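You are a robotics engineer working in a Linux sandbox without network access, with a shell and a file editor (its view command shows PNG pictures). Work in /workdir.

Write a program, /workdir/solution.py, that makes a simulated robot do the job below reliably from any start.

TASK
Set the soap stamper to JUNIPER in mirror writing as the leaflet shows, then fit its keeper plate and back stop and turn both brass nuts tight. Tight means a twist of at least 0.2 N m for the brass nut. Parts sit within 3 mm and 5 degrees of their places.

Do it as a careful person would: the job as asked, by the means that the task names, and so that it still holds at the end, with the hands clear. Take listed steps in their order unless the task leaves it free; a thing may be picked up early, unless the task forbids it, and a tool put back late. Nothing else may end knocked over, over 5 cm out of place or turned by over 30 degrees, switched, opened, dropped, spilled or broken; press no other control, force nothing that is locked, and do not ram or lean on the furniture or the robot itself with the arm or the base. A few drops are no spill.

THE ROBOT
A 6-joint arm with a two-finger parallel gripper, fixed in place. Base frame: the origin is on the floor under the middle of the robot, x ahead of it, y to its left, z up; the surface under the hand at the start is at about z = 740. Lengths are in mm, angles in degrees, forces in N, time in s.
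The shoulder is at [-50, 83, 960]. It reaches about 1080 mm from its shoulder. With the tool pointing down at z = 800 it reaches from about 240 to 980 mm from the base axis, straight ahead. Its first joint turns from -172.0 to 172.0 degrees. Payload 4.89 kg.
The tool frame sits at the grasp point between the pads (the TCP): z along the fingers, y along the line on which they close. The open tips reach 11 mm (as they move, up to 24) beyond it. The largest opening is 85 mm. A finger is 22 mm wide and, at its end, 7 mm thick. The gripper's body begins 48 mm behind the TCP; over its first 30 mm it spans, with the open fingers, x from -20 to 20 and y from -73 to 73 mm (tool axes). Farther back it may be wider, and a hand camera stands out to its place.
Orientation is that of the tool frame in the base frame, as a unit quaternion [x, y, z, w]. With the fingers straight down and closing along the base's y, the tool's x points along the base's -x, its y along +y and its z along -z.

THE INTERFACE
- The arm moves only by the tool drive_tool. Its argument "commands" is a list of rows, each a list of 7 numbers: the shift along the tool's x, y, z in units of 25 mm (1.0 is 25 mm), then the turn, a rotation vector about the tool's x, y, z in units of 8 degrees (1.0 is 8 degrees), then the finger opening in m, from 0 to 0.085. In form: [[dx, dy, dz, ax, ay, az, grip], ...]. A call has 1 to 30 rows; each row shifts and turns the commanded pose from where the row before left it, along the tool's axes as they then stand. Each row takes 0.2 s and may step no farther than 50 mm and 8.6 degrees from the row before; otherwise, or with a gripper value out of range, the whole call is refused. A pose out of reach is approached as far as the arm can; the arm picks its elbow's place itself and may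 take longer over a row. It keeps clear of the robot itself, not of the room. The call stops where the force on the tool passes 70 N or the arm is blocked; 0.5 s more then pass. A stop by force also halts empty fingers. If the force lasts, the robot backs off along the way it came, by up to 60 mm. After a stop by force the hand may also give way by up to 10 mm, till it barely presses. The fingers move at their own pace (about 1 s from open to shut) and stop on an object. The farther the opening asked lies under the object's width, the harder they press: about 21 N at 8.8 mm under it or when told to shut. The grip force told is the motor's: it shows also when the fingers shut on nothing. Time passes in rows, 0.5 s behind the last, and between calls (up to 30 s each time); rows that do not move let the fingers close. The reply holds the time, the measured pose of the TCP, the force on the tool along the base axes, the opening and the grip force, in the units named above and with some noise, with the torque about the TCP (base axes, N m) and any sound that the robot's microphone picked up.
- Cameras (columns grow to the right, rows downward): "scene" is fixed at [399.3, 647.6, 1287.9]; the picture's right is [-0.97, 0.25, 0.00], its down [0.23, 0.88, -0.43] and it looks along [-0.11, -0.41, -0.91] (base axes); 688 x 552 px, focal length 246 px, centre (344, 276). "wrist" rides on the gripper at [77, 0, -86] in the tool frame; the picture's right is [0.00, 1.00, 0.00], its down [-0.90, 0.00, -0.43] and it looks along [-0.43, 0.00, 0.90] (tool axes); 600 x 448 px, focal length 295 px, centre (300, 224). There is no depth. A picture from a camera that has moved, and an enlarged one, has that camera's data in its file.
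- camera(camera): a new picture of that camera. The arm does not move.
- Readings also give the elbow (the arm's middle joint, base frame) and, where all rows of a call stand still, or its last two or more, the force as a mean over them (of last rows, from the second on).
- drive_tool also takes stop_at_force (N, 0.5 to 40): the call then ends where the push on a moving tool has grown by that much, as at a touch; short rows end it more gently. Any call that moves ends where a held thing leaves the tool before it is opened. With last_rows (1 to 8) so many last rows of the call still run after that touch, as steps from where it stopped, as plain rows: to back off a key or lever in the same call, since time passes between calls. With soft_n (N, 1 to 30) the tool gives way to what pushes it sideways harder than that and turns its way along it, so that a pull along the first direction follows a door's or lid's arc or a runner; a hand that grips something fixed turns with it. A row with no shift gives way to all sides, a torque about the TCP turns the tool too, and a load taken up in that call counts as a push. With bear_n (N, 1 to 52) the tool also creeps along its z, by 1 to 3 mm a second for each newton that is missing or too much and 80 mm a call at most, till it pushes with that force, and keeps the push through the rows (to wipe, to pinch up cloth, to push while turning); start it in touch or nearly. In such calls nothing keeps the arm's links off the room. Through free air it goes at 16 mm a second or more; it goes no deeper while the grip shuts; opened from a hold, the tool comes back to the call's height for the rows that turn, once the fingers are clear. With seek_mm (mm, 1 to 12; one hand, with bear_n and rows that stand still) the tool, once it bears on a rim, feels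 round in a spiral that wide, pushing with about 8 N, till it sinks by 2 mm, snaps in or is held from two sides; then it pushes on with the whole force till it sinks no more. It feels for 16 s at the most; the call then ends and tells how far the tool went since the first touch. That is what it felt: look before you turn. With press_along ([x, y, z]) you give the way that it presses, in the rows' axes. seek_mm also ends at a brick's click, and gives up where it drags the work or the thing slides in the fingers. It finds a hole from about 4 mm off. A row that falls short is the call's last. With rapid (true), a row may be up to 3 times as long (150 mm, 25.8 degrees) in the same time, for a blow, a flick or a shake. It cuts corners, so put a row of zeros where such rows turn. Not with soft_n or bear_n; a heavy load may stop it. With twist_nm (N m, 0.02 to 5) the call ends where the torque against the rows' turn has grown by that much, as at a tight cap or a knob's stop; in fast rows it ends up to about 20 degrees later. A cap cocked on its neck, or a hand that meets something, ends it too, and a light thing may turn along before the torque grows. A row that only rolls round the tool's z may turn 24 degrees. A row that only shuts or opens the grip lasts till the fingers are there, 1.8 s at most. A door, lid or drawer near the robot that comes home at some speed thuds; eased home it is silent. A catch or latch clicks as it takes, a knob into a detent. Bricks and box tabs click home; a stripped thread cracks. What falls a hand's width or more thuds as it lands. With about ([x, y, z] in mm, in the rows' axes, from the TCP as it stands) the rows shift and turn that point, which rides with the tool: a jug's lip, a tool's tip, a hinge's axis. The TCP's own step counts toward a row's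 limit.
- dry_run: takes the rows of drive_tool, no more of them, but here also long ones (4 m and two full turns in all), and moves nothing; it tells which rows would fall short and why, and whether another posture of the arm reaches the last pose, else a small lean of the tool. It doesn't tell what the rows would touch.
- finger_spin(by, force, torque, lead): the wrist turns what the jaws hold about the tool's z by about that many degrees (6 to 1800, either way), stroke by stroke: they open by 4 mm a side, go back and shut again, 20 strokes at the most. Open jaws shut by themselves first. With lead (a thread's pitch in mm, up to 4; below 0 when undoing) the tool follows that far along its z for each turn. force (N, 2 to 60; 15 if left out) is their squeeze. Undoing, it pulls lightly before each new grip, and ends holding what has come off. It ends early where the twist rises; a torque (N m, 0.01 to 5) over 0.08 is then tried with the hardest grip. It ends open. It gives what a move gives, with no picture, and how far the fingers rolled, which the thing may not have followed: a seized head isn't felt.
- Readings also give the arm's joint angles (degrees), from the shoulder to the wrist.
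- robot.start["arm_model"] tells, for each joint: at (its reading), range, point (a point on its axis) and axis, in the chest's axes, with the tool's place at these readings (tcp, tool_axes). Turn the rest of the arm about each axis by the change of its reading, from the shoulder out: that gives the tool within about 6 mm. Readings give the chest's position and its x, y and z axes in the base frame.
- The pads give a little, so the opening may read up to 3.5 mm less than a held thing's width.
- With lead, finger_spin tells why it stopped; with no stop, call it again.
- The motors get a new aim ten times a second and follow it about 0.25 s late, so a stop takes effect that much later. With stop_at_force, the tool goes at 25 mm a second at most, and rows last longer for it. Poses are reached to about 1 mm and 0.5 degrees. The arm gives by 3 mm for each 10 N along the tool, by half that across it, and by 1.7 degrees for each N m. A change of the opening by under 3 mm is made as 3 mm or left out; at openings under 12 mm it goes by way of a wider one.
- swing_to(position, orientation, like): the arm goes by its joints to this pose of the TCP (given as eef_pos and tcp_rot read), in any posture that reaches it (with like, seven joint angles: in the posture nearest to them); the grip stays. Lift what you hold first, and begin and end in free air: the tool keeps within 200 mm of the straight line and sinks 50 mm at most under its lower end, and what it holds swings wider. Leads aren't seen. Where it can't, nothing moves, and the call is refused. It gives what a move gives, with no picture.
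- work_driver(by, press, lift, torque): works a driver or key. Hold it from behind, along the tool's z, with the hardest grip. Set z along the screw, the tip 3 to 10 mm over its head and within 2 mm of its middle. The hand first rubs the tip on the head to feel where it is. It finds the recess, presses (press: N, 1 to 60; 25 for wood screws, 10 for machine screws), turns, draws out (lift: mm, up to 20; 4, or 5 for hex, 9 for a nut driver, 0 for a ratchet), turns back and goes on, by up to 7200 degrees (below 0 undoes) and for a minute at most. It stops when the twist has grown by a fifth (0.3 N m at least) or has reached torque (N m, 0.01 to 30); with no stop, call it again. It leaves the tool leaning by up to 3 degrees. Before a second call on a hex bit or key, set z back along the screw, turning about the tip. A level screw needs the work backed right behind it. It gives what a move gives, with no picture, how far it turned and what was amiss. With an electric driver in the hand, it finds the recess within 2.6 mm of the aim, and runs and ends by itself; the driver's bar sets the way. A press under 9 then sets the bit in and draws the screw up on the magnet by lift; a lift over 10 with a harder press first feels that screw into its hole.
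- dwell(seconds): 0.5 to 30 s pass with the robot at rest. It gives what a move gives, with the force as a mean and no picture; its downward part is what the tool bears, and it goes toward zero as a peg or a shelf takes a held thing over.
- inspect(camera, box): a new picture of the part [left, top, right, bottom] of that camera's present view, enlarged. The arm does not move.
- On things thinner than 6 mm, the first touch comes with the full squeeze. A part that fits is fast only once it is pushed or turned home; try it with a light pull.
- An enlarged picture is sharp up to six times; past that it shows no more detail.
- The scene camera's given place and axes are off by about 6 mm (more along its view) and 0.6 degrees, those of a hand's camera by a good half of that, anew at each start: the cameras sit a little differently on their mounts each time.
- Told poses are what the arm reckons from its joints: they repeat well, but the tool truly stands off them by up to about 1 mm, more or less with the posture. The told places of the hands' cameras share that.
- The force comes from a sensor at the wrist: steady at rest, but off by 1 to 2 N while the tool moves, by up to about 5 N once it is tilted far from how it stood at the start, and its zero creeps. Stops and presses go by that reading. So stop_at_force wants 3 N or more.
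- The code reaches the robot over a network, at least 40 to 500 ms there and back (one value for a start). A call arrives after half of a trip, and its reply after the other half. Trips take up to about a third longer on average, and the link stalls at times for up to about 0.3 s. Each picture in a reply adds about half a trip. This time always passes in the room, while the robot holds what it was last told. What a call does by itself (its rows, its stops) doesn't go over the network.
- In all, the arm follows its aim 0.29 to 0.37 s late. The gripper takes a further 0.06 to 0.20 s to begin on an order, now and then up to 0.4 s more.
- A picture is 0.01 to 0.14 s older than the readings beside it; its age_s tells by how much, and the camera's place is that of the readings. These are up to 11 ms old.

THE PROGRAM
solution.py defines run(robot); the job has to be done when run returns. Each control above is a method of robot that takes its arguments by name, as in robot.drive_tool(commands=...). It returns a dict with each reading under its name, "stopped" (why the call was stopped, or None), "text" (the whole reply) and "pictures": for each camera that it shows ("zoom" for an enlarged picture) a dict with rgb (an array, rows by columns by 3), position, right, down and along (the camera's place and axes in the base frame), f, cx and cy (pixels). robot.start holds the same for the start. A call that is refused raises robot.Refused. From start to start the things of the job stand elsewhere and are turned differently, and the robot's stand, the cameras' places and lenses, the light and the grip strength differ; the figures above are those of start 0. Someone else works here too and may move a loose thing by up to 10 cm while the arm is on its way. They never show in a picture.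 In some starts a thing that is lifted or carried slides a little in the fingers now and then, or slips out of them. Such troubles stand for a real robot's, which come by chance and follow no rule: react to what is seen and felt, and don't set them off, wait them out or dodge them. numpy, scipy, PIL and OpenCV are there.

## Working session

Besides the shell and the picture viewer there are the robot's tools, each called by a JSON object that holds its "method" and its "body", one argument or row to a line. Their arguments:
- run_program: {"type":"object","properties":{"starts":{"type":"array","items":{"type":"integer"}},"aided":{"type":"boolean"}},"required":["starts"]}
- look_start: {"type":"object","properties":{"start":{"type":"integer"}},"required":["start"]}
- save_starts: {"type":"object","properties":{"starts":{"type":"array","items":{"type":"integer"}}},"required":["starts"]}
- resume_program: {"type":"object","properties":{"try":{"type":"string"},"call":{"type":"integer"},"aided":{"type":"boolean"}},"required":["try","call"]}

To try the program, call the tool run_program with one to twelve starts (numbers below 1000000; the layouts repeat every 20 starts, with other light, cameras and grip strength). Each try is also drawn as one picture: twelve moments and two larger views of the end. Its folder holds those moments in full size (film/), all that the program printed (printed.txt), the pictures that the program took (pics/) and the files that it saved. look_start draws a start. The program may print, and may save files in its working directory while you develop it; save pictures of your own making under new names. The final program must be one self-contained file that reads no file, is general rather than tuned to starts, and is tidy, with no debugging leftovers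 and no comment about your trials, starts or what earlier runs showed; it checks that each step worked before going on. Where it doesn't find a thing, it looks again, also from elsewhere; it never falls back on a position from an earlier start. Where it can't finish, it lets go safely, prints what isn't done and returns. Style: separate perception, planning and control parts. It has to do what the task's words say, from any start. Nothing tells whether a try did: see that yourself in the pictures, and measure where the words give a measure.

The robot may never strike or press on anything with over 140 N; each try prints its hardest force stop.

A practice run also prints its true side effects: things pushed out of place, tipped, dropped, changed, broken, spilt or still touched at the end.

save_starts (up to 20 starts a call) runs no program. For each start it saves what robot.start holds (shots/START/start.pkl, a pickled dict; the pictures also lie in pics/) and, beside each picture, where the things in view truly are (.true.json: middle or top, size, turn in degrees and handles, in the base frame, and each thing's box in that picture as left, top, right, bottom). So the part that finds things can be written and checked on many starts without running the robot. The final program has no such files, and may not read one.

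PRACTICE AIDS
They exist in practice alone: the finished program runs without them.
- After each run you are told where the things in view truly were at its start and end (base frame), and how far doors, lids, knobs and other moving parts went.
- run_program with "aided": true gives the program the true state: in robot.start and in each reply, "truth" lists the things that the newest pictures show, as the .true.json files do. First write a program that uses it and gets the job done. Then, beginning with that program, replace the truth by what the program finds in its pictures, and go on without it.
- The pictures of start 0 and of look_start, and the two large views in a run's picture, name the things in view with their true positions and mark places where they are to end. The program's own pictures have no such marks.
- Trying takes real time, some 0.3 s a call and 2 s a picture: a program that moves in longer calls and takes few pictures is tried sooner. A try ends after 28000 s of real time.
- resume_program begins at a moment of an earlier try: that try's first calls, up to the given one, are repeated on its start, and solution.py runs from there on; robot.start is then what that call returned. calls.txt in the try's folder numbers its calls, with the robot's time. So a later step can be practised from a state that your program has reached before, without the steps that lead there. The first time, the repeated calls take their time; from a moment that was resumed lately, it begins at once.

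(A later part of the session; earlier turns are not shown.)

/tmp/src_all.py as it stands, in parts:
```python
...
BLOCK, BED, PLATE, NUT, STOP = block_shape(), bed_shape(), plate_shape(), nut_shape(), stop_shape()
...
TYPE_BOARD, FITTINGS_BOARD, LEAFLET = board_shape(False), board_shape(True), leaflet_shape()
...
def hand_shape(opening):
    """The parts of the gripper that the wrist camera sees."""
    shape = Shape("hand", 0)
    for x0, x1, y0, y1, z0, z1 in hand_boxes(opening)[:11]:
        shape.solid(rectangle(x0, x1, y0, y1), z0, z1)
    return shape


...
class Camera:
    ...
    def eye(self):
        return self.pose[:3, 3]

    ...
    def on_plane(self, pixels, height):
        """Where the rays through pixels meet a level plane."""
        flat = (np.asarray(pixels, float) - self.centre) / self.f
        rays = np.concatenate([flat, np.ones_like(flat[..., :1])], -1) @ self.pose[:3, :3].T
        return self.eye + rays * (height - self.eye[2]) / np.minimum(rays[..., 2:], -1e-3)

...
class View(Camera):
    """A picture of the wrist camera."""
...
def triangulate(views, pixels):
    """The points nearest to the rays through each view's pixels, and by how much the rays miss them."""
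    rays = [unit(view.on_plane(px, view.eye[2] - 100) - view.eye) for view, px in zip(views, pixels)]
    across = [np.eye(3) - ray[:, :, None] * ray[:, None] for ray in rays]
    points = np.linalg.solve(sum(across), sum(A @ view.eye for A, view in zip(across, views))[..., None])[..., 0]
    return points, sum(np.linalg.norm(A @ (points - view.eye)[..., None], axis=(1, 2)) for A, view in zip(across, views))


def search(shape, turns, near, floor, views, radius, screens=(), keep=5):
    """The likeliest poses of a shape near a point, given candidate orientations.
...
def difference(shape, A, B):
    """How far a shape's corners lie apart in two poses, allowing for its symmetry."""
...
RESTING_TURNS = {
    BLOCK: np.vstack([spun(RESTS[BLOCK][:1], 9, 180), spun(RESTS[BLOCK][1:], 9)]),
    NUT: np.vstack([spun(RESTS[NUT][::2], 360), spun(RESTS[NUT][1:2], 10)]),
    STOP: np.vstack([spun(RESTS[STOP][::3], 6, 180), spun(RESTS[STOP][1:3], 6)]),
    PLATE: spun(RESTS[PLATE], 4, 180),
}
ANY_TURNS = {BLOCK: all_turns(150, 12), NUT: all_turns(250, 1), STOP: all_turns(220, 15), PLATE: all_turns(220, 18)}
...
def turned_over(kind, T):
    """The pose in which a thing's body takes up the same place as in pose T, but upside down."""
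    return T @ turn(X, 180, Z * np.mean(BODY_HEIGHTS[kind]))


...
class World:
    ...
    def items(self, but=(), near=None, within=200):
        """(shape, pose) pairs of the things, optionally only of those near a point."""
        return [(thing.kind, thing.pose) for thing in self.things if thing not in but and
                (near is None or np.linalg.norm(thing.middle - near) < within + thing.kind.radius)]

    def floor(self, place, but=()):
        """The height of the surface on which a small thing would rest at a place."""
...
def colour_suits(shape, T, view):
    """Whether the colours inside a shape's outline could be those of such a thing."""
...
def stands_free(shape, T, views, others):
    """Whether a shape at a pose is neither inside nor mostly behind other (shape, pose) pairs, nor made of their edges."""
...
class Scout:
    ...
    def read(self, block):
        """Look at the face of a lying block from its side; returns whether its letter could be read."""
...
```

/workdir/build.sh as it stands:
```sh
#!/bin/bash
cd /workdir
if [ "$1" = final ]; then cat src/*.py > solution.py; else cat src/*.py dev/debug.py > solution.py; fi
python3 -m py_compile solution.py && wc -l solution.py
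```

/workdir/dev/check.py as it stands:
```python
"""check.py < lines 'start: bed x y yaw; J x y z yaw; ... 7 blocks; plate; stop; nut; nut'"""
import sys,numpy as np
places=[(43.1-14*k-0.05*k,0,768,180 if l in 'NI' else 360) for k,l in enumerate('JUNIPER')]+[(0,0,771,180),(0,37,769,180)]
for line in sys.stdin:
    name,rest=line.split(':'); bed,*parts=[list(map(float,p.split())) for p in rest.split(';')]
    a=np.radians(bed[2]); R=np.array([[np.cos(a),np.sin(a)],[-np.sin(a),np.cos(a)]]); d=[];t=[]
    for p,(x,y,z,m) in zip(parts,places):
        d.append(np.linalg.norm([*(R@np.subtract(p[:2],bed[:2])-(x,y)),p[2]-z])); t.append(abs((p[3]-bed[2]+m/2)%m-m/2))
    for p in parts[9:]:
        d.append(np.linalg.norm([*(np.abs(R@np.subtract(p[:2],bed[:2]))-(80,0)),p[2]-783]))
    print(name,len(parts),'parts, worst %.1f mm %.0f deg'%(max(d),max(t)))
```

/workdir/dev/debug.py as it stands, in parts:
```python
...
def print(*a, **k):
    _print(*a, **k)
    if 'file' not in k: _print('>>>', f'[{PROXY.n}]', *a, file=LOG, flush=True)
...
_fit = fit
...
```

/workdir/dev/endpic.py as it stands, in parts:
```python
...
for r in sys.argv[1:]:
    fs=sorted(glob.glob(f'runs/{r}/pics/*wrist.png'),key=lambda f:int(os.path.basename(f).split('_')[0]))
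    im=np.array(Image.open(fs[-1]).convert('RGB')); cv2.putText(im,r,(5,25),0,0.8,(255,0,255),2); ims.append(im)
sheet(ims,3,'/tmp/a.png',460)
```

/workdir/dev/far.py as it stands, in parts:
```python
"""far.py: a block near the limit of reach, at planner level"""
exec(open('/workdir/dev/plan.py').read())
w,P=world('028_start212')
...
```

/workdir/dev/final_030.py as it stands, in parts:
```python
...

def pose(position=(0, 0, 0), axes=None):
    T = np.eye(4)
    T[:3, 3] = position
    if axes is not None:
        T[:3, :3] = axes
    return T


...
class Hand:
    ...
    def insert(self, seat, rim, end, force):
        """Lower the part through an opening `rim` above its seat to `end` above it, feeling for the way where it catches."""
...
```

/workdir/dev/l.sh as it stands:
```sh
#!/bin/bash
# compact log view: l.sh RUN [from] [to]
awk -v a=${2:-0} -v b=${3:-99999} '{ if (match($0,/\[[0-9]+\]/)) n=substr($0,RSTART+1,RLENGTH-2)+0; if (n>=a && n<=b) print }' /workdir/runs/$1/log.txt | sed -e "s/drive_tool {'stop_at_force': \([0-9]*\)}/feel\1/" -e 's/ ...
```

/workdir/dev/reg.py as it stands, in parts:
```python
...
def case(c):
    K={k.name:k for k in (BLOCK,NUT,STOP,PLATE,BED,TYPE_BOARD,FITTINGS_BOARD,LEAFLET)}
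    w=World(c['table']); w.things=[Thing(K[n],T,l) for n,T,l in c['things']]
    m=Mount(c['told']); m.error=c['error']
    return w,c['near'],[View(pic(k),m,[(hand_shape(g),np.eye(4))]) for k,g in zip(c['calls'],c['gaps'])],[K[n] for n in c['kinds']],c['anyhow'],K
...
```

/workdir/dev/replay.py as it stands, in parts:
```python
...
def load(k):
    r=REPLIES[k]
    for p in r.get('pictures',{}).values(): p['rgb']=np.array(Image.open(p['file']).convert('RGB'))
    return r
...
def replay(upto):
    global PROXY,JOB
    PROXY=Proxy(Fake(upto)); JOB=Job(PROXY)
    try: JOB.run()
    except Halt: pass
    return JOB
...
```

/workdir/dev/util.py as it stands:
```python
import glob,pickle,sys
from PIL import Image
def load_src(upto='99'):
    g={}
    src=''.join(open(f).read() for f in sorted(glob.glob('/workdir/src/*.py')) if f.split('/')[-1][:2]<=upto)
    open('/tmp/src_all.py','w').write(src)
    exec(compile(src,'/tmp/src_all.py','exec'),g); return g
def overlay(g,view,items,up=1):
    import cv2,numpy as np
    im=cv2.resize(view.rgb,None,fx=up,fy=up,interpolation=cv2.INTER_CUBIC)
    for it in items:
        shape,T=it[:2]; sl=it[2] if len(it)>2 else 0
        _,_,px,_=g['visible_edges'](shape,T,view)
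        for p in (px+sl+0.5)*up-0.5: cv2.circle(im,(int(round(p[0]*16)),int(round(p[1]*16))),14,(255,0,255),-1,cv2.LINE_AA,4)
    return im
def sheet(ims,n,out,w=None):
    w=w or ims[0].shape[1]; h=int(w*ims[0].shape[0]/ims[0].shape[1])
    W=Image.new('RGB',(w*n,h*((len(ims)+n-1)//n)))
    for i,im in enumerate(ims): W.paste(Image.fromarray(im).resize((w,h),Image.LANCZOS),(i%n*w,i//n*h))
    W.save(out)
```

{"method": "run_program", "body": {
  "starts": [250,251,252,253,254,255,256,257,258,259],
  "aided": false
}}

```text
start 250: the program ran to its end; ended at 2170 s after 918 calls; force stops 0; side effects: none; picture: runs/030_start250/film.png
truly, at the start (base frame, mm): stamp bed middle [603.0, 226.0, 762.0], turned -82.0 degrees; letter j block middle [650.0, 632.0, 747.0], turned -116.0 degrees; letter u block middle [766.0, 633.0, 747.0], turned 147.0 degrees; letter n block middle [743.0, 452.0, 763.0], turned 91.0 degrees; letter i block middle [602.0, 396.0, 752.0], turned 106.0 degrees; letter p block middle [637.0, 574.0, 763.0], turned 107.0 degrees; letter e block middle [741.0, 521.0, 763.0], turned 98.0 degrees; letter r block middle [611.0, 477.0, 754.0], turned -91.0 degrees; keeper plate middle [660.0, -50.0, 764.0], turned -90.0 degrees; back stop middle [705.0, -33.0, 763.0], turned 90.0 degrees; brass nut middle [740.0, 47.0, 758.0], turned 90.0 degrees; brass nut middle [709.0, -192.0, 749.0], turned 90.0 degrees; letter a block middle [665.0, 398.0, 763.0], turned -90.0 degrees; letter l block middle [665.0, 536.0, 763.0], turned -90.0 degrees; type board middle [700.0, 490.0, 744.0], turned -90.0 degrees; letter t block middle [735.0, 490.0, 763.0], turned -90.0 degrees
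truly, at the end (base frame, mm): stamp bed middle [603.0, 226.0, 762.0], turned -82.0 degrees; letter i block middle [603.0, 225.0, 768.0], turned -81.0 degrees; letter p block middle [601.0, 239.0, 768.0], turned -81.0 degrees; letter e block middle [598.0, 253.0, 768.0], turned -82.0 degrees; letter r block middle [597.0, 268.0, 768.0], turned -81.0 degrees; keeper plate middle [603.0, 227.0, 771.0], turned -81.0 degrees; back stop middle [639.0, 231.0, 769.0], turned 99.0 degrees; brass nut middle [615.0, 147.0, 783.0], turned 75.0 degrees; brass nut middle [591.0, 305.0, 783.0], turned 112.0 degrees; letter a block middle [665.0, 398.0, 763.0], turned -90.0 degrees; letter l block middle [665.0, 536.0, 763.0], turned -90.0 degrees; type board middle [700.0, 490.0, 744.0], turned -90.0 degrees; letter t block middle [735.0, 490.0, 763.0], turned -90.0 degrees
The stamper is set and its nuts are tight.

start 251: the program ran to its end; ended at 1177 s after 419 calls; force stops 0; side effects: none; picture: runs/030_start251/film.png
truly, at the start (base frame, mm): stamp bed middle [624.0, 164.0, 762.0], turned -40.0 degrees; letter j block middle [691.0, 522.0, 763.0], turned -141.0 degrees; letter u block middle [735.0, 580.0, 754.0], turned 5.0 degrees; letter n block middle [721.0, 467.0, 763.0], turned -85.0 degrees; letter i block middle [641.0, 375.0, 763.0], turned 72.0 degrees; letter p block middle [637.0, 538.0, 763.0], turned 33.0 degrees; letter e block middle [599.0, 469.0, 752.0], turned 69.0 degrees; letter r block middle [695.0, 368.0, 763.0], turned -47.0 degrees; keeper plate middle [660.0, -100.0, 764.0], turned -90.0 degrees; back stop middle [740.0, -100.0, 776.0], turned -90.0 degrees; brass nut middle [717.0, 6.0, 758.0], turned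 99.0 degrees; brass nut middle [743.0, -241.0, 749.0], turned -87.0 degrees; fittings board middle [700.0, -100.0, 750.0], turned -90.0 degrees; face cloth middle [661.0, -407.0, 760.0], its own corners [[681.0, -333.0, 745.0], [605.0, -396.0, 743.0], [639.0, -550.0, 743.0], [757.0, -346.0, 745.0]], 35% lying open
truly, at the end (base frame, mm): stamp bed middle [624.0, 164.0, 762.0], turned -40.0 degrees; letter j block middle [657.0, 137.0, 768.0], turned -40.0 degrees; letter u block middle [646.0, 146.0, 768.0], turned -40.0 degrees; letter n block middle [635.0, 155.0, 768.0], turned 140.0 degrees; letter i block middle [625.0, 164.0, 768.0], turned 140.0 degrees; letter p block middle [614.0, 173.0, 768.0], turned -40.0 degrees; letter e block middle [603.0, 182.0, 768.0], turned -40.0 degrees; letter r block middle [592.0, 191.0, 768.0], turned -40.0 degrees; keeper plate middle [625.0, 164.0, 771.0], turned -40.0 degrees; back stop middle [648.0, 193.0, 769.0], turned -40.0 degrees; brass nut middle [563.0, 216.0, 783.0], turned 108.0 degrees; brass nut middle [685.0, 113.0, 783.0], turned -148.0 degrees; letter a block middle [671.0, 334.0, 763.0], turned -87.0 degrees; letter l block middle [665.0, 472.0, 763.0], turned -87.0 degrees; type board middle [702.0, 428.0, 744.0], turned -87.0 degrees
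Mishap: the block J slipped from the fingers
The stamper is set and its nuts are tight.

start 252: the program ran to its end; ended at 1189 s after 578 calls; force stops 0; side effects: none; picture: runs/030_start252/film.png
truly, at the start (base frame, mm): stamp bed middle [603.0, 279.0, 762.0], turned -14.0 degrees; letter j block middle [607.0, 554.0, 747.0], turned -123.0 degrees; letter u block middle [715.0, 736.0, 747.0], turned -132.0 degrees; letter n block middle [735.0, 498.0, 763.0], turned -90.0 degrees; letter i block middle [730.0, 674.0, 763.0], turned -114.0 degrees; letter p block middle [611.0, 720.0, 754.0], turned -50.0 degrees; letter e block middle [688.0, 574.0, 763.0], turned -83.0 degrees; letter r block middle [674.0, 671.0, 763.0], turned -16.0 degrees; keeper plate middle [660.0, 50.0, 764.0], turned -90.0 degrees; back stop middle [751.0, -25.0, 756.0], turned -178.0 degrees; brass nut middle [739.0, 132.0, 758.0], turned 46.0 degrees; brass nut middle [750.0, -96.0, 753.0], turned 7.0 degrees; face cloth middle [661.0, -257.0, 760.0], its own corners [[681.0, -183.0, 745.0], [605.0, -246.0, 743.0], [639.0, -400.0, 743.0], [757.0, -196.0, 745.0]], 35% lying open; fittings board middle [700.0, 50.0, 750.0], turned -90.0 degrees
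truly, at the end (base frame, mm): stamp bed middle [603.0, 279.0, 762.0], turned -14.0 degrees; letter j block middle [645.0, 269.0, 768.0], turned -13.0 degrees; letter u block middle [631.0, 272.0, 768.0], turned -13.0 degrees; letter n block middle [618.0, 276.0, 768.0], turned 167.0 degrees; letter i block middle [604.0, 279.0, 768.0], turned 167.0 degrees; letter p block middle [590.0, 282.0, 768.0], turned -14.0 degrees; letter e block middle [576.0, 286.0, 768.0], turned -15.0 degrees; letter r block middle [562.0, 289.0, 768.0], turned -16.0 degrees; keeper plate middle [603.0, 279.0, 771.0], turned -14.0 degrees; back stop middle [612.0, 315.0, 769.0], turned 166.0 degrees; brass nut middle [681.0, 260.0, 783.0], turned -45.0 degrees; brass nut middle [525.0, 298.0, 783.0], turned 44.0 degrees; letter a block middle [665.0, 498.0, 763.0], turned -90.0 degrees
Mishap: the fingers missed the block
Mishap: the block slipped from the fingers
Mishap: the fingers met something at the back stop
The stamper is set and its nuts are tight.

start 253: the program ran to its end; ended at 1268 s after 457 calls; force stops 0; side effects: none; picture: runs/030_start253/film.png
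truly, at the start (base frame, mm): stamp bed middle [539.0, 355.0, 762.0], turned -28.0 degrees; letter j block middle [639.0, 685.0, 763.0], turned -50.0 degrees; letter u block middle [574.0, 732.0, 747.0], turned 3.0 degrees; letter n block middle [513.0, 620.0, 754.0], turned -165.0 degrees; letter i block middle [592.0, 593.0, 763.0], turned -62.0 degrees; letter p block middle [537.0, 737.0, 747.0], turned -156.0 degrees; letter e block middle [635.0, 544.0, 763.0], turned -90.0 degrees; letter r block middle [608.0, 507.0, 763.0], turned 2.0 degrees; keeper plate middle [556.0, 46.0, 764.0], turned -94.0 degrees; back stop middle [635.0, 41.0, 776.0], turned -94.0 degrees; brass nut middle [642.0, 137.0, 758.0], turned 86.0 degrees; brass nut middle [638.0, -77.0, 758.0], turned 39.0 degrees; fittings board middle [595.0, 43.0, 750.0], turned -94.0 degrees; soap stamper leaflet middle [837.0, 392.0, 873.0], turned -98.0 degrees; letter a block middle [565.0, 498.0, 763.0], turned -90.0 degrees
truly, at the end (base frame, mm): stamp bed middle [539.0, 355.0, 762.0], turned -28.0 degrees; letter j block middle [577.0, 335.0, 768.0], turned -28.0 degrees; letter u block middle [565.0, 341.0, 768.0], turned -28.0 degrees; letter n block middle [552.0, 348.0, 768.0], turned -28.0 degrees; letter i block middle [540.0, 354.0, 768.0], turned 152.0 degrees; letter p block middle [528.0, 361.0, 768.0], turned -28.0 degrees; letter e block middle [516.0, 368.0, 768.0], turned -28.0 degrees; letter r block middle [502.0, 374.0, 768.0], turned -28.0 degrees; keeper plate middle [540.0, 355.0, 771.0], turned 152.0 degrees; back stop middle [556.0, 387.0, 769.0], turned 152.0 degrees; brass nut middle [610.0, 317.0, 783.0], turned 159.0 degrees; brass nut middle [469.0, 392.0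, 783.0], turned 69.0 degrees; letter a block middle [565.0, 498.0, 763.0], turned -90.0 degrees; type board middle [600.0, 590.0, 744.0], turned -90.0 degrees; letter l block middle [565.0, 636.0, 763.0], turned -90.0 degrees; letter t block middle [635.0, 590.0, 763.0], turned -90.0 degrees
Mishap: the block E is not where it was
The stamper is set and its nuts are tight.

start 254: the program ran to its end; ended at 970 s after 375 calls; force stops 0; side effects: none; picture: runs/030_start254/film.png
truly, at the start (base frame, mm): stamp bed middle [545.0, 232.0, 762.0], turned 158.0 degrees; letter j block middle [500.0, 562.0, 747.0], turned -65.0 degrees; letter u block middle [554.0, 462.0, 763.0], turned -89.0 degrees; letter n block middle [541.0, 428.0, 763.0], turned 89.0 degrees; letter i block middle [596.0, 484.0, 763.0], turned -18.0 degrees; letter p block middle [633.0, 531.0, 763.0], turned -31.0 degrees; letter e block middle [510.0, 477.0, 757.0], turned 101.0 degrees; letter r block middle [545.0, 632.0, 754.0], turned 65.0 degrees; keeper plate middle [560.0, -50.0, 764.0], turned -90.0 degrees; back stop middle [641.0, -24.0, 776.0], turned 151.0 degrees; brass nut middle [640.0, 47.0, 758.0], turned 90.0 degrees; brass nut middle [491.0, -229.0, 749.0], turned -156.0 degrees; letter a block middle [562.0, 387.0, 763.0], turned -90.0 degrees; letter l block middle [561.0, 525.0, 763.0], turned -90.0 degrees
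truly, at the end (base frame, mm): stamp bed middle [545.0, 232.0, 762.0], turned 158.0 degrees; letter j block middle [505.0, 248.0, 768.0], turned 158.0 degrees; letter u block middle [518.0, 243.0, 768.0], turned 158.0 degrees; letter n block middle [531.0, 238.0, 768.0], turned -22.0 degrees; letter i block middle [544.0, 233.0, 768.0], turned -22.0 degrees; letter p block middle [557.0, 228.0, 768.0], turned 158.0 degrees; letter e block middle [570.0, 223.0, 768.0], turned 158.0 degrees; letter r block middle [585.0, 217.0, 768.0], turned 158.0 degrees; keeper plate middle [546.0, 233.0, 771.0], turned 158.0 degrees; back stop middle [531.0, 198.0, 769.0], turned 158.0 degrees; brass nut middle [471.0, 262.0, 783.0], turned 100.0 degrees; brass nut middle [619.0, 203.0, 783.0], turned -123.0 degrees; letter a block middle [563.0, 387.0, 763.0], turned -90.0 degrees; fittings board middle [600.0, -50.0, 750.0], turned -90.0 degrees; type board middle [597.0, 479.0, 744.0], turned -90.0 degrees; letter t block middle [632.0, 480.0, 763.0], turned -90.0 degrees
The stamper is set and its nuts are tight.

start 255: the program ran to its end; ended at 1050 s after 419 calls; force stops 0; side effects: none; picture: runs/030_start255/film.png
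truly, at the start (base frame, mm): stamp bed middle [566.0, 132.0, 762.0], turned 161.0 degrees; letter j block middle [625.0, 388.0, 763.0], turned 89.0 degrees; letter u block middle [538.0, 534.0, 763.0], turned -148.0 degrees; letter n block middle [494.0, 415.0, 752.0], turned 102.0 degrees; letter i block middle [616.0, 519.0, 763.0], turned 121.0 degrees; letter p block middle [574.0, 583.0, 754.0], turned -18.0 degrees; letter e block middle [592.0, 454.0, 763.0], turned -116.0 degrees; letter r block middle [511.0, 481.0, 747.0], turned 55.0 degrees; keeper plate middle [560.0, -108.0, 764.0], turned -90.0 degrees; back stop middle [640.0, -108.0, 776.0], turned -90.0 degrees; brass nut middle [645.0, -26.0, 758.0], turned -61.0 degrees; brass nut middle [640.0, -205.0, 758.0], turned 90.0 degrees; letter a block middle [565.0, 348.0, 763.0], turned -90.0 degrees; letter l block middle [565.0, 486.0, 763.0], turned -90.0 degrees; type board middle [600.0, 440.0, 744.0], turned -90.0 degrees; letter t block middle [635.0, 440.0, 763.0], turned -90.0 degrees
truly, at the end (base frame, mm): stamp bed middle [566.0, 132.0, 762.0], turned 161.0 degrees; letter j block middle [525.0, 146.0, 768.0], turned 161.0 degrees; letter u block middle [538.0, 141.0, 768.0], turned 161.0 degrees; letter n block middle [552.0, 136.0, 768.0], turned 161.0 degrees; letter i block middle [565.0, 132.0, 768.0], turned 161.0 degrees; letter p block middle [579.0, 128.0, 768.0], turned 161.0 degrees; letter e block middle [592.0, 123.0, 768.0], turned 161.0 degrees; letter r block middle [606.0, 118.0, 768.0], turned 160.0 degrees; keeper plate middle [566.0, 131.0, 771.0], turned 161.0 degrees; back stop middle [554.0, 97.0, 769.0], turned 161.0 degrees; brass nut middle [641.0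, 106.0, 783.0], turned -117.0 degrees; brass nut middle [490.0, 158.0, 783.0], turned 141.0 degrees; letter a block middle [565.0, 348.0, 763.0], turned -90.0 degrees; fittings board middle [600.0, -108.0, 750.0], turned -90.0 degrees
The stamper is set and its nuts are tight.

start 256: the program ran to its end; ended at 930 s after 398 calls; force stops 0; side effects: none; picture: runs/030_start256/film.png
truly, at the start (base frame, mm): stamp bed middle [567.0, 168.0, 762.0], turned -111.0 degrees; letter j block middle [650.0, 479.0, 763.0], turned 64.0 degrees; letter u block middle [596.0, 541.0, 763.0], turned -51.0 degrees; letter n block middle [623.0, 405.0, 763.0], turned 122.0 degrees; letter i block middle [670.0, 546.0, 763.0], turned 142.0 degrees; letter p block middle [627.0, 630.0, 752.0], turned 18.0 degrees; letter e block middle [688.0, 380.0, 763.0], turned 32.0 degrees; letter r block middle [530.0, 420.0, 752.0], turned -87.0 degrees; keeper plate middle [610.0, -89.0, 764.0], turned -92.0 degrees; back stop middle [636.0, -233.0, 765.0], turned 2.0 degrees; brass nut middle [664.0, -74.0, 758.0], turned 173.0 degrees; brass nut middle [692.0, -169.0, 758.0], turned -131.0 degrees; letter a block middle [604.0, 348.0, 763.0], turned -90.0 degrees; letter l block middle [604.0, 486.0, 763.0], turned -90.0 degrees; type board middle [639.0, 440.0, 744.0], turned -90.0 degrees; letter t block middle [674.0, 441.0, 763.0], turned -90.0 degrees
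truly, at the end (base frame, mm): stamp bed middle [567.0, 169.0, 762.0], turned -111.0 degrees; letter j block middle [552.0, 129.0, 768.0], turned -111.0 degrees; letter u block middle [557.0, 142.0, 768.0], turned -111.0 degrees; letter n block middle [562.0, 155.0, 768.0], turned -111.0 degrees; letter i block middle [567.0, 168.0, 768.0], turned -111.0 degrees; letter p block middle [571.0, 181.0, 768.0], turned -111.0 degrees; letter e block middle [577.0, 194.0, 768.0], turned -111.0 degrees; letter r block middle [582.0, 208.0, 768.0], turned -111.0 degrees; keeper plate middle [568.0, 169.0, 771.0], turned -111.0 degrees; back stop middle [602.0, 155.0, 769.0], turned 69.0 degrees; brass nut middle [538.0, 94.0, 783.0], turned 178.0 degrees; brass nut middle [596.0, 243.0, 783.0], turned -116.0 degrees; letter a block middle [604.0, 348.0, 763.0], turned -90.0 degrees; letter l block middle [604.0, 486.0, 763.0], turned -90.0 degrees; type board middle [639.0, 440.0, 744.0], turned -90.0 degrees; letter t block middle [674.0, 441.0, 763.0], turned -90.0 degrees
The stamper is set and its nuts are tight.

start 257: the program ran to its end; ended at 1286 s after 487 calls; force stops 0; side effects: none; picture: runs/030_start257/film.png
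truly, at the start (base frame, mm): stamp bed middle [671.0, 177.0, 762.0], turned 71.0 degrees; letter p block middle [620.0, 379.0, 754.0], turned -177.0 degrees; keeper plate middle [659.0, -92.0, 764.0], turned -87.0 degrees; back stop middle [739.0, -88.0, 776.0], turned -87.0 degrees; brass nut middle [678.0, -240.0, 749.0], turned -89.0 degrees; brass nut middle [744.0, -185.0, 758.0], turned 93.0 degrees; fittings board middle [699.0, -90.0, 750.0], turned -87.0 degrees; soap stamper leaflet middle [923.0, 55.0, 873.0], turned -87.0 degrees
truly, at the end (base frame, mm): stamp bed middle [671.0, 177.0, 762.0], turned 71.0 degrees; letter n block middle [676.0, 191.0, 768.0], turned 71.0 degrees; letter i block middle [672.0, 178.0, 768.0], turned -109.0 degrees; letter p block middle [667.0, 165.0, 768.0], turned 71.0 degrees; letter e block middle [663.0, 151.0, 768.0], turned 71.0 degrees; letter r block middle [657.0, 137.0, 768.0], turned 71.0 degrees; keeper plate middle [671.0, 178.0, 771.0], turned 71.0 degrees; back stop middle [636.0, 189.0, 769.0], turned 71.0 degrees; brass nut middle [697.0, 253.0, 783.0], turned -63.0 degrees; brass nut middle [645.0, 101.0, 783.0], turned 140.0 degrees; letter a block middle [665.0, 348.0, 763.0], turned -90.0 degrees; fittings board middle [699.0, -90.0, 750.0], turned -87.0 degrees
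Mishap: the block I slipped from the fingers
The stamper is set and its nuts are tight.

start 258: the program ran to its end; ended at 1076 s after 440 calls; force stops 0; side effects: none; picture: runs/030_start258/film.png
truly, at the start (base frame, mm): stamp bed middle [621.0, 224.0, 762.0], turned 121.0 degrees; letter j block middle [696.0, 597.0, 763.0], turned 92.0 degrees; letter u block middle [653.0, 604.0, 763.0], turned -124.0 degrees; letter n block middle [658.0, 387.0, 763.0], turned -145.0 degrees; letter i block middle [606.0, 667.0, 754.0], turned -75.0 degrees; letter p block middle [565.0, 445.0, 754.0], turned 17.0 degrees; letter e block middle [685.0, 444.0, 763.0], turned -90.0 degrees; letter r block middle [685.0, 550.0, 763.0], turned -16.0 degrees; keeper plate middle [610.0, -50.0, 764.0], turned -90.0 degrees; back stop middle [690.0, -50.0, 776.0], turned -90.0 degrees; brass nut middle [626.0, -191.0, 749.0], turned -63.0 degrees; brass nut middle [699.0, 31.0, 758.0], turned -98.0 degrees; letter a block middle [615.0, 398.0, 763.0], turned -90.0 degrees; letter l block middle [615.0, 536.0, 763.0], turned -90.0 degrees; type board middle [650.0, 490.0, 744.0], turned -90.0 degrees; letter t block middle [685.0, 490.0, 763.0], turned -90.0 degrees
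truly, at the end (base frame, mm): stamp bed middle [621.0, 224.0, 762.0], turned 121.0 degrees; letter i block middle [621.0, 224.0, 768.0], turned -61.0 degrees; letter p block middle [628.0, 212.0, 768.0], turned 119.0 degrees; letter e block middle [635.0, 200.0, 768.0], turned 120.0 degrees; letter r block middle [643.0, 187.0, 768.0], turned 121.0 degrees; keeper plate middle [621.0, 224.0, 771.0], turned 121.0 degrees; back stop middle [589.0, 206.0, 769.0], turned -59.0 degrees; brass nut middle [580.0, 293.0, 783.0], turned -103.0 degrees; brass nut middle [662.0, 155.0, 783.0], turned -138.0 degrees; letter a block middle [615.0, 398.0, 763.0], turned -90.0 degrees; fittings board middle [650.0, -50.0, 750.0], turned -90.0 degrees
Mishap: the block U slipped from the fingers
Mishap: the block P slipped from the fingers
Mishap: the keeper plate slipped from the fingers
The stamper is set and its nuts are tight.

start 259: the program ran to its end; ended at 936 s after 424 calls; force stops 0; side effects: none; picture: runs/030_start259/film.png
truly, at the start (base frame, mm): stamp bed middle [647.0, 256.0, 762.0], turned 177.0 degrees; letter j block middle [614.0, 403.0, 754.0], turned -99.0 degrees; letter u block middle [693.0, 440.0, 763.0], turned 64.0 degrees; letter n block middle [686.0, 500.0, 763.0], turned 72.0 degrees; letter i block middle [612.0, 526.0, 754.0], turned -34.0 degrees; letter p block middle [657.0, 644.0, 752.0], turned 176.0 degrees; letter e block middle [731.0, 410.0, 763.0], turned -160.0 degrees; letter r block middle [734.0, 456.0, 763.0], turned 167.0 degrees; keeper plate middle [658.0, -75.0, 764.0], turned -90.0 degrees; back stop middle [738.0, -75.0, 776.0], turned -90.0 degrees; brass nut middle [714.0, 8.0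, 758.0], turned -127.0 degrees; brass nut middle [744.0, -158.0, 758.0], turned -133.0 degrees; letter a block middle [675.0, 400.0, 763.0], turned -90.0 degrees; letter l block middle [675.0, 538.0, 763.0], turned -90.0 degrees
truly, at the end (base frame, mm): stamp bed middle [646.0, 256.0, 762.0], turned 177.0 degrees; letter j block middle [604.0, 258.0, 768.0], turned 177.0 degrees; letter u block middle [618.0, 258.0, 768.0], turned 177.0 degrees; letter n block middle [632.0, 257.0, 768.0], turned -3.0 degrees; letter i block middle [646.0, 256.0, 768.0], turned -3.0 degrees; letter p block middle [660.0, 256.0, 768.0], turned 177.0 degrees; letter e block middle [674.0, 254.0, 768.0], turned 177.0 degrees; letter r block middle [689.0, 254.0, 768.0], turned 177.0 degrees; keeper plate middle [646.0, 256.0, 771.0], turned -3.0 degrees; back stop middle [644.0, 219.0, 769.0], turned -3.0 degrees; brass nut middle [567.0, 260.0, 783.0], turned -97.0 degrees; brass nut middle [726.0, 252.0, 783.0], turned -97.0 degrees; letter a block middle [675.0, 400.0, 763.0], turned -90.0 degrees
Mishap: the row leaves no room for the last block
Mishap: the keeper plate slipped from the fingers
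The stamper is set and its nuts are tight.
```

```bash
cd /workdir; python3 dev/check.py <<'E'
251: 624 164 -40;657 137 768 -40;646 146 768 -40;635 155 768 140;625 164 768 140;614 173 768 -40;603 182 768 -40;592 191 768 -40;625 164 771 -40;648 193 769 -40;563 216 783;685 113 783
252: 603 279 -14;645 269 768 -13;631 272 768 -13;618 276 768 167;604 279 768 167;590 282 768 -14;576 286 768 -15;562 289 768 -16;603 279 771 -14;612 315 769 166;681 260 783;525 298 783
253: 539 355 -28;577 335 768 -28;565 341 768 -28;552 348 768 -28;540 354 768 152;528 361 768 -28;516 368 768 -28;502 374 768 -28;540 355 771 152;556 387 769 152;610 317 783;469 392 783
254: 545 232 158;505 248 768 158;518 243 768 158;531 238 768 -22;544 233 768 -22;557 228 768 158;570 223 768 158;585 217 768 158;546 233 771 158;531 198 769 158;471 262 783;619 203 783
255: 566 132 161;525 146 768 161;538 141 768 161;552 136 768 161;565 132 768 161;579 128 768 161;592 123 768 161;606 118 768 160;566 131 771 161;554 97 769 161;641 106 783;490 158 783
256: 567 169 -111;552 129 768 -111;557 142 768 -111;562 155 768 -111;567 168 768 -111;571 181 768 -111;577 194 768 -111;582 208 768 -111;568 169 771 -111;602 155 769 69;538 94 783;596 243 783
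259: 646 256 177;604 258 768 177;618 258 768 177;632 257 768 -3;646 256 768 -3;660 256 768 177;674 254 768 177;689 254 768 177;646 256 771 -3;644 219 769 -3;567 260 783;726 252 783
E
cat > dev/wordpic.py <<'E'
"""wordpic.py RUN x y ...: a late wide picture that shows the point (x, y)"""
import sys,glob,os,json,numpy as np,cv2
sys.path.insert(0,'/workdir/dev'); from util import sheet
from PIL import Image
ims=[]; A=sys.argv[1:]
for r,x,y in zip(A[::3],A[1::3],A[2::3]):
    for f in sorted(glob.glob(f'runs/{r}/pics/*wrist.png'),key=lambda f:int(os.path.basename(f).split('_')[0]))[-8:]:
        c=json.load(open(f[:-3]+'json'))
        d=np.subtract((float(x),float(y),781),c['position']); u=np.array([d@c['right'],d@c['down']])/(d@c['along'])*c['f']+(c['cx'],c['cy'])
        if 60<u[0]<540 and 40<u[1]<250: best=f
    im=np.array(Image.open(best).convert('RGB')); cv2.putText(im,r+' '+os.path.basename(best),(5,25),0,0.7,(255,0,255),2); ims.append(im)
sheet(ims,3,'/tmp/a.png',460)
E
python3 dev/wordpic.py 030_start250 609 184 030_start257 685 218 030_start258 599 261
python3 - <<'E'
import glob,os,json,numpy as np
out=[]
for f in sorted(glob.glob('/workdir/runs/030_start250/pics/*wrist.json'),key=lambda f:int(os.path.basename(f).split('_')[0])):
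    c=json.load(open(f)); p,a=np.array(c['position']),np.array(c['along']); q=p+a*(740-p[2])/a[2]
    out.append(f"{os.path.basename(f).split('_')[0]}:{q[0]:.0f},{q[1]:.0f},h{p[2]-740:.0f}")
print(' '.join(out))
E
```

```text
251 11 parts, worst 1.0 mm 0 deg
252 11 parts, worst 1.0 mm 2 deg
253 11 parts, worst 1.0 mm 0 deg
254 11 parts, worst 1.9 mm 0 deg
255 11 parts, worst 1.2 mm 1 deg
256 11 parts, worst 1.0 mm 0 deg
259 11 parts, worst 1.9 mm 0 deg
000:628,297,h399 002:592,549,h417 005:591,233,h413 007:589,-101,h416 010:762,-99,h416 012:764,229,h415 015:758,550,h416 032:694,-133,h344 089:694,27,h346 117:690,407,h340 150:689,567,h339 190:609,197,h169 200:607,206,h195 256:607,213,h169 266:604,220,h194 281:605,224,h170 290:603,231,h196 320:603,237,h171 333:602,246,h196 347:601,252,h170 358:600,260,h195 373:599,266,h171 382:597,274,h194 397:596,279,h169 405:596,289,h194 408:614,226,h245 411:693,-134,h344 449:695,26,h345 466:689,408,h341 480:689,568,h339 489:365,-164,h335 491:369,57,h334 494:367,275,h333 496:368,497,h335 498:587,-166,h336 505:585,56,h335 519:587,276,h334 522:587,496,h335 525:809,-163,h334 551:809,55,h336 572:809,277,h335 597:809,495,h334 599:1026,-164,h281 601:1028,56,h282 603:1028,276,h210 605:1026,497,h209 609:685,-132,h344 693:687,27,h346 715:685,408,h340 760:686,567,h339 778:365,-161,h336 785:367,59,h334 787:367,277,h335 789:367,499,h336 792:584,-160,h332 811:707,8,h335 851:660,-37,h130 857:604,225,h164 864:606,211,h191 878:623,149,h176 888:625,125,h208 903:597,308,h176 913:607,288,h211 947:666,63,h147 951:653,140,h109 958:654,137,h126 961:638,153,h211 970:634,135,h208 973:612,317,h210 983:612,297,h208
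```

View /tmp/a.png

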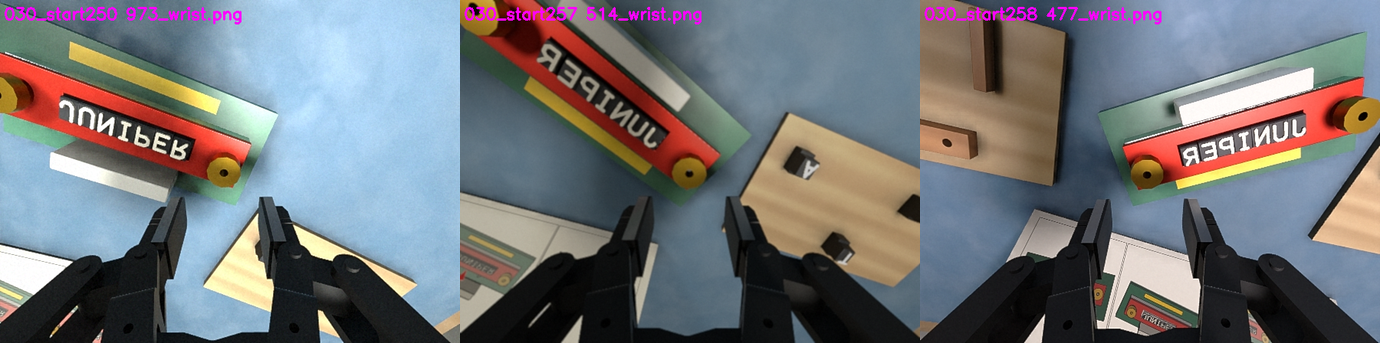

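```bash
cd /workdir; ./build.sh
```

```text
2489 solution.py
```

{"method": "run_program", "body": {
  "starts": [250],
  "aided": true
}}

```text
start 250: the program ran to its end; ended at 1304 s after 539 calls; force stops 0; side effects: none; picture: runs/031_start250/film.png
truly, at the start (base frame, mm): stamp bed middle [603.0, 226.0, 762.0], turned -82.0 degrees; letter j block middle [650.0, 632.0, 747.0], turned -116.0 degrees; letter u block middle [766.0, 633.0, 747.0], turned 147.0 degrees; letter n block middle [743.0, 452.0, 763.0], turned 91.0 degrees; letter i block middle [602.0, 396.0, 752.0], turned 106.0 degrees; letter p block middle [637.0, 574.0, 763.0], turned 107.0 degrees; letter e block middle [741.0, 521.0, 763.0], turned 98.0 degrees; letter r block middle [611.0, 477.0, 754.0], turned -91.0 degrees; keeper plate middle [660.0, -50.0, 764.0], turned -90.0 degrees; back stop middle [705.0, -33.0, 763.0], turned 90.0 degrees; brass nut middle [740.0, 47.0, 758.0], turned 90.0 degrees; brass nut middle [709.0, -192.0, 749.0], turned 90.0 degrees; letter a block middle [665.0, 398.0, 763.0], turned -90.0 degrees; letter l block middle [665.0, 536.0, 763.0], turned -90.0 degrees; type board middle [700.0, 490.0, 744.0], turned -90.0 degrees; letter t block middle [735.0, 490.0, 763.0], turned -90.0 degrees
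truly, at the end (base frame, mm): stamp bed middle [603.0, 226.0, 762.0], turned -82.0 degrees; letter i block middle [603.0, 225.0, 768.0], turned -81.0 degrees; letter p block middle [601.0, 239.0, 768.0], turned -81.0 degrees; letter e block middle [599.0, 253.0, 768.0], turned -81.0 degrees; letter r block middle [597.0, 267.0, 768.0], turned -82.0 degrees; keeper plate middle [603.0, 226.0, 771.0], turned -81.0 degrees; back stop middle [639.0, 232.0, 769.0], turned 98.0 degrees; brass nut middle [615.0, 147.0, 783.0], turned 96.0 degrees; brass nut middle [591.0, 305.0, 783.0], turned 109.0 degrees; letter a block middle [665.0, 398.0, 763.0], turned -90.0 degrees; letter l block middle [665.0, 536.0, 763.0], turned -90.0 degrees; type board middle [700.0, 490.0, 744.0], turned -90.0 degrees; letter t block middle [735.0, 490.0, 763.0], turned -90.0 degrees
The stamper is set and its nuts are tight.
```

```bash
cd /workdir && ./build.sh final; W=125 dev/l.sh 031_start250 | awk '{ if (match($0,/\[[0-9]+\]/)) n=substr($0,RSTART+1,RLENGTH-2)+0; if (n<85 || /back stop|look_over/) print }' | grep -v 'letter\|block' | head -40; python3 - <<'E'
import pickle,numpy as np
for c in pickle.load(open('/workdir/runs/031_start250/cases.pkl','rb')):
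    if c['anyhow'] and c['near'][1]<100: print(c['calls'],c['near'].round(),c['kinds'],c['result'] and (c['result'][0],round(c['result'][3],2)))
E
```

```text
2348 solution.py
[23] mount [4.16 0.72 1.46] [-0.13 -0.02 0.13] bed [603.8 226.53 739.8 ] ~stamp bed d=[ 0.81 0.54 -0.2 ] tilt 0 dyaw 0.7
[23] look_over [ 690. -129. 750.] ()
[27] glance nut [ 709.8 -191.6 749.3] tilt 0 s0.87 ~brass nut d=[0.82 0.41 0.31] tilt 0 dyaw -93.4 sure
[29] glance nut [739.6 47.8 758.3] tilt 0 s0.90 ~brass nut d=[-0.4 0.76 0.33] tilt 0 dyaw -91.1 sure
[31] glance back stop [905.2 -84.3 764.7] tilt 0 s0.59 ~back stop d=[200.21 -51.3 1.7 ] tilt 62 dyaw -82.1 
[32] glance back stop [705.9 -31.6 755.6] tilt 90 s0.60 ~back stop d=[ 0.88 1.4 -7.39] tilt 62 dyaw -179.7 
[36] glance back stop [652.2 -54.5 755.5] tilt 90 s0.60 ~keeper pl d=[-7.79 -4.54 -8.48] tilt 0 dyaw 0.4 
[37] glance back stop [ 832.9 -306.1 784.6] tilt 90 s0.85 ~brass nut d=[ 123.85 -114.1 35.6 ] tilt 0 dyaw -25.8 
[41] examine [ 833. -306. 785.] -> None
[45] examine [ 833. -306. 785.] -> None
[49] examine [652. -55. 756.] -> None
[53] examine [652. -55. 756.] -> None
[57] examine [706. -32. 756.] -> back stop [706.3 -32.9 761.7] tilt 61 s0.76 ~back stop d=[ 1.31 0.09 -1.25] tilt 62 dyaw 0.3
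[61] examine [905. -84. 765.] -> None
[65] examine [905. -84. 765.] -> None
[69] examine [728. -93. 774.] -> None
[69] look_over [690. 31. 750.] ()
[75] look_over [690. 411. 744.] ()
[100] look_over [690. 571. 744.] ()
[347] PUSH back stop [706.3 -32.9 761.7] tilt 61 s0.76 ~back stop d=[ 1.31 0.09 -1.25] tilt 62 dyaw 0.3 [706.65 -94.12 776.41
[353] lose back stop [705.7 10.9 761.7] tilt 61 s0.76 ~back stop d=[ 0.66 4.9 -1.25] tilt 63 dyaw 0.3
[353] look_over [706. 11. 740.] (180, 1)
[359] glance back stop [706.4 6.5 755.6] tilt 90 s0.55 ~back stop d=[ 1.38 0.49 -7.39] tilt 63 dyaw -179.7 
[375] examine [706. 6. 756.] -> back stop [705.9 5.7 761.8] tilt 64 s0.67 ~back stop d=[ 0.88 -0.25 -1.17] tilt 63 dyaw 0.2
[383] TAKE back stop [705.9 5.7 761.8] tilt 64 s0.67 ~back stop d=[ 0.88 -0.25 -1.17] tilt 63 dyaw 0.2 lean 26 w40.0 o56.0 cp
[385] least back stop 0.90 0.86
[385] track back stop [705.6 6.3 762.1] tilt 64 s0.90 ~back stop d=[ 0.63 0.28 -0.93] tilt 63 dyaw 0.4 
[398] glance back stop [510.2 -24.3 746.7] tilt 90 s0.91 ~back stop d=[ 1.19 -0.26 -0.3 ] tilt 90 dyaw -179.2 
[402] examine [510. -24. 747.] -> back stop [509.9 -24.2 746.6] tilt 90 s0.85 ~back stop d=[ 0.95 -0.15 -0.39] tilt 90 dyaw -
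[470] TAKE back stop [509.9 -24.2 746.6] tilt 90 s0.85 ~back stop d=[ 0.95 -0.15 -0.39] tilt 90 dyaw -179.3 lean 24 w40.0 o56
[472] least back stop 0.86 0.77
[472] track back stop [509.3 -23.4 746.7] tilt 90 s0.86 ~back stop d=[ 0.29 0.6 -0.26] tilt 90 dyaw -179.2 
[486] glance back stop [511.3 -24.4 784.2] tilt 90 s0.86 ~back stop d=[ 0.32 -0.35 -0.8 ] tilt 90 dyaw 69.4 
[490] examine [511. -24. 784.] -> back stop [511.5 -24. 784.7] tilt 90 s0.69 ~back stop d=[ 0.55 0.01 -0.35] tilt 90 dyaw 130
[490] TAKE back stop [511.5 -24. 784.7] tilt 90 s0.69 ~back stop d=[ 0.55 0.01 -0.35] tilt 90 dyaw 130.0 lean 52 w14.0 o30.0 
[492] least back stop 0.88 0.86
[492] track back stop [511.3 -24.6 784.7] tilt 90 s0.88 ~back stop d=[ 0.33 -0.6 -0.3 ] tilt 90 dyaw -75.8 
[497] loadleast back stop 0.76 0.61
[505] loadleast back stop 0.76 0.76
[514] least back stop 0.85 0.77
[39, 41] [ 833. -306.  785.] ['back stop'] None
[43, 45] [ 833. -306.  785.] ['block'] None
[47, 49] [652. -55. 756.] ['back stop'] None
[51, 53] [652. -55. 756.] ['block'] None
[55, 57] [706. -32. 756.] ['back stop'] ('back stop', np.float64(0.76))
[59, 61] [905. -84. 765.] ['back stop'] None
[63, 65] [905. -84. 765.] ['block'] ('block', np.float64(0.51))
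[67, 69] [728. -93. 774.] ['block'] None
[365, 367] [728.  -6. 773.] ['block'] None
[369, 371] [728.  -6. 773.] ['back stop'] None
[373, 375] [706.   6. 756.] ['back stop'] ('back stop', np.float64(0.67))
[400, 402] [510. -24. 747.] ['back stop'] ('back stop', np.float64(0.85))
[488, 490] [511. -24. 784.] ['back stop'] ('back stop', np.float64(0.69))
```

```bash
cd /workdir && cat > /tmp/c.py <<'E'
RUN='031_start250'
exec(open('/workdir/dev/replay.py').read())
exec(open('/workdir/dev/reg.py').read().split('for RUN in runs')[0].split('runs=sys.argv[1:]')[1])
import json
c=[c for c in pickle.load(open(f'runs/{RUN}/cases.pkl','rb')) if c['calls']==[55,57]][0]
w,near,views,kinds,anyhow,K=case(c); m=views[0].mount; T0=c['result'][1]
w.things=[t for t in w.things if t.kind not in (STOP,BLOCK)]
V=[]
for f in sorted(glob.glob('runs/030_start250/pics/*.png'),key=lambda f:int(os.path.basename(f).split('_')[0])):
    n=int(os.path.basename(f).split('_')[0])
    if 'scene' in f or not 30<n<812: continue
    p=json.load(open(f[:-3]+'json')); p['rgb']=np.array(Image.open(f).convert('RGB')); v=View(p,m,[(hand_shape(85),np.eye(4))])
    q=v.on_plane(np.array(v.size)/2,760)
    if 'zoom' in f and np.linalg.norm(q[:2]-(706,-33))<50: V.append((n,v,q))
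scr=w.items([],near,60); scr=[i for i in scr if i[0] is not LEAFLET]
pickle.dump([(n,q) for n,v,q in V],open('/tmp/v.pkl','wb'))
for n,v,q in V:
    if v.eye[2]>1050 and abs(v.eye[2]-1080)<16: _print(n,'glance',q.round()[:2],end='; '); continue
    f=_fit(STOP,T0,[v],(2,1,0.7),(1,1,1,1,1,1),screens=scr); _print('\n',n,q.round()[:2],'f%.0f'%v.f,'score %.2f'%f.score,colour_suits(STOP,f.pose,v),end=' ')
E
python3 /tmp/c.py
```

```text
38 glance [703. -81.]; 42 glance [740. -17.]; 43 glance [662. -11.]; 44 glance [663. -50.]; 
 69 [697. -55.] f688 score 0.78 True 
 71 [699. -35.] f686 score 0.73 True 
 74 [697. -55.] f1142 score 0.80 True 
 76 [699. -35.] f1149 score 0.76 True 90 glance [708.  13.]; 92 glance [741. -17.]; 
 97 [705. -31.] f688 score 0.80 True 
 99 [705. -35.] f686 score 0.74 True 
 102 [703. -31.] f1139 score 0.84 True 
 104 [704. -36.] f1135 score 0.81 True 413 glance [704. -79.]; 415 glance [662. -39.]; 419 glance [662. -12.]; 420 glance [740. -18.]; 
 441 [700. -38.] f689 score 0.74 True 
 443 [700. -42.] f685 score 0.73 True 
 445 [700. -38.] f1149 score 0.82 True 
 447 [700. -42.] f1139 score 0.77 True 450 glance [702. -79.]; 455 glance [664. -25.]; 508 glance [740. -13.]; 
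 510 [704. -31.] f688 score 0.72 True 
 513 [704. -36.] f686 score 0.74 True 
 515 [704. -32.] f1139 score 0.84 True 
 517 [704. -35.] f1139 score 0.82 True 527 glance [724. -17.]; 
 536 [675. -48.] f683 score 0.73 True 
 541 [675. -48.] f1135 score 0.81 True 553 glance [720. -76.]; 
 564 [705. -35.] f688 score 0.77 True 
 566 [705. -40.] f685 score 0.74 True 
 568 [705. -35.] f1142 score 0.81 True 
 570 [705. -40.] f1135 score 0.86 True 611 glance [741. -17.]; 613 glance [713.  13.]; 617 glance [703. -80.]; 
 643 [694. -33.] f686 score 0.80 True 
 645 [694. -37.] f685 score 0.74 True 
 647 [694. -32.] f1139 score 0.81 True 
 649 [694. -37.] f1139 score 0.88 True 
 655 [740. -24.] f692 score 0.71 True 
 657 [741. -12.] f688 score 0.80 True 
 664 [713.  12.] f685 score 0.88 True 
 666 [713.  12.] f685 score 0.79 True 695 glance [699. -82.]; 
 698 [705. -34.] f685 score 0.77 True 
 700 [705. -39.] f686 score 0.74 True 
 702 [705. -34.] f1139 score 0.81 True 
 704 [705. -39.] f1139 score 0.87 True 793 glance [703. -81.]; 794 glance [663. -26.]; 795 glance [662. -56.]; 
 801 [705. -31.] f686 score 0.78 True 
 803 [704. -36.] f688 score 0.75 True 
```

```bash
cd /workdir && sed -i '/^for n,v,q in V:/,$d' /tmp/c.py && cat >> /tmp/c.py <<'E'
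D={n:v for n,v,q in V}; ims=[]
for a,b in ((97,99),(441,443),(510,513),(564,566),(643,645),(698,700),(801,803)):
    vs=[D[a],D[b]]; px=[np.array(v.size)[None]/2 for v in vs]; near=triangulate(vs,px)[0][0]
    t=_recognise(w,near,vs,[STOP],True); f=_fit(STOP,T0,vs,(2,1,0.7),screens=scr)
    turns=np.vstack([RESTING_TURNS[STOP],ANY_TURNS[STOP]])
    S=search(STOP,turns,near,w.floor(near),vs,39,[],keep=30)
    d=[round(min(difference(STOP,T,f.pose),difference(STOP,turned_over(STOP,T),f.pose))) for T in S]
    _print(a,near.round(),'->',t and (round(t.score,2),round(t.tilt),round(difference(STOP,t.pose,f.pose))),'true %.2f ev %.0f'%(f.score,f.evidence),stands_free(STOP,f.pose,vs,scr),d[:16])
    if len(ims)<4: ims+=[ov(v,[(STOP,(t or f).pose)]) for v in vs]
sheet(ims,4,'/tmp/a.png',350)
E
python3 /tmp/c.py
```

```text
97 [707. -33. 756.] -> (np.float64(0.68), 61, 0) true 0.76 ev 144 True [17, 62, 34, 66, 17, 35, 55, 22, 45, 14, 55, 56, 72, 69, 46, 42]
441 [702. -40. 756.] -> None true 0.73 ev 133 False [26, 69, 20, 18, 41, 57, 77, 71, 132, 44, 92, 59, 38, 58, 73, 74]
510 [706. -34. 755.] -> None true 0.72 ev 130 True [21, 56, 36, 66, 41, 41, 69, 55, 59, 14, 44, 10, 136, 42, 47, 76]
564 [707. -38. 755.] -> None true 0.74 ev 137 False [24, 32, 55, 12, 15, 43, 69, 53, 123, 40, 75, 54, 72, 75, 86, 41]
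643 [696. -35. 756.] -> None true 0.76 ev 143 False [25, 70, 45, 69, 50, 19, 54, 72, 86, 54, 68, 67, 60, 62, 69, 87]
698 [707. -37. 755.] -> None true 0.75 ev 140 True [23, 37, 63, 18, 69, 26, 70, 36, 59, 36, 14, 41, 35, 123, 66, 72]
801 [707. -34. 755.] -> (np.float64(0.76), 61, 0) true 0.76 ev 143 True [25, 56, 34, 12, 20, 45, 7, 47, 66, 42, 22, 14, 69, 56, 60, 33]
```

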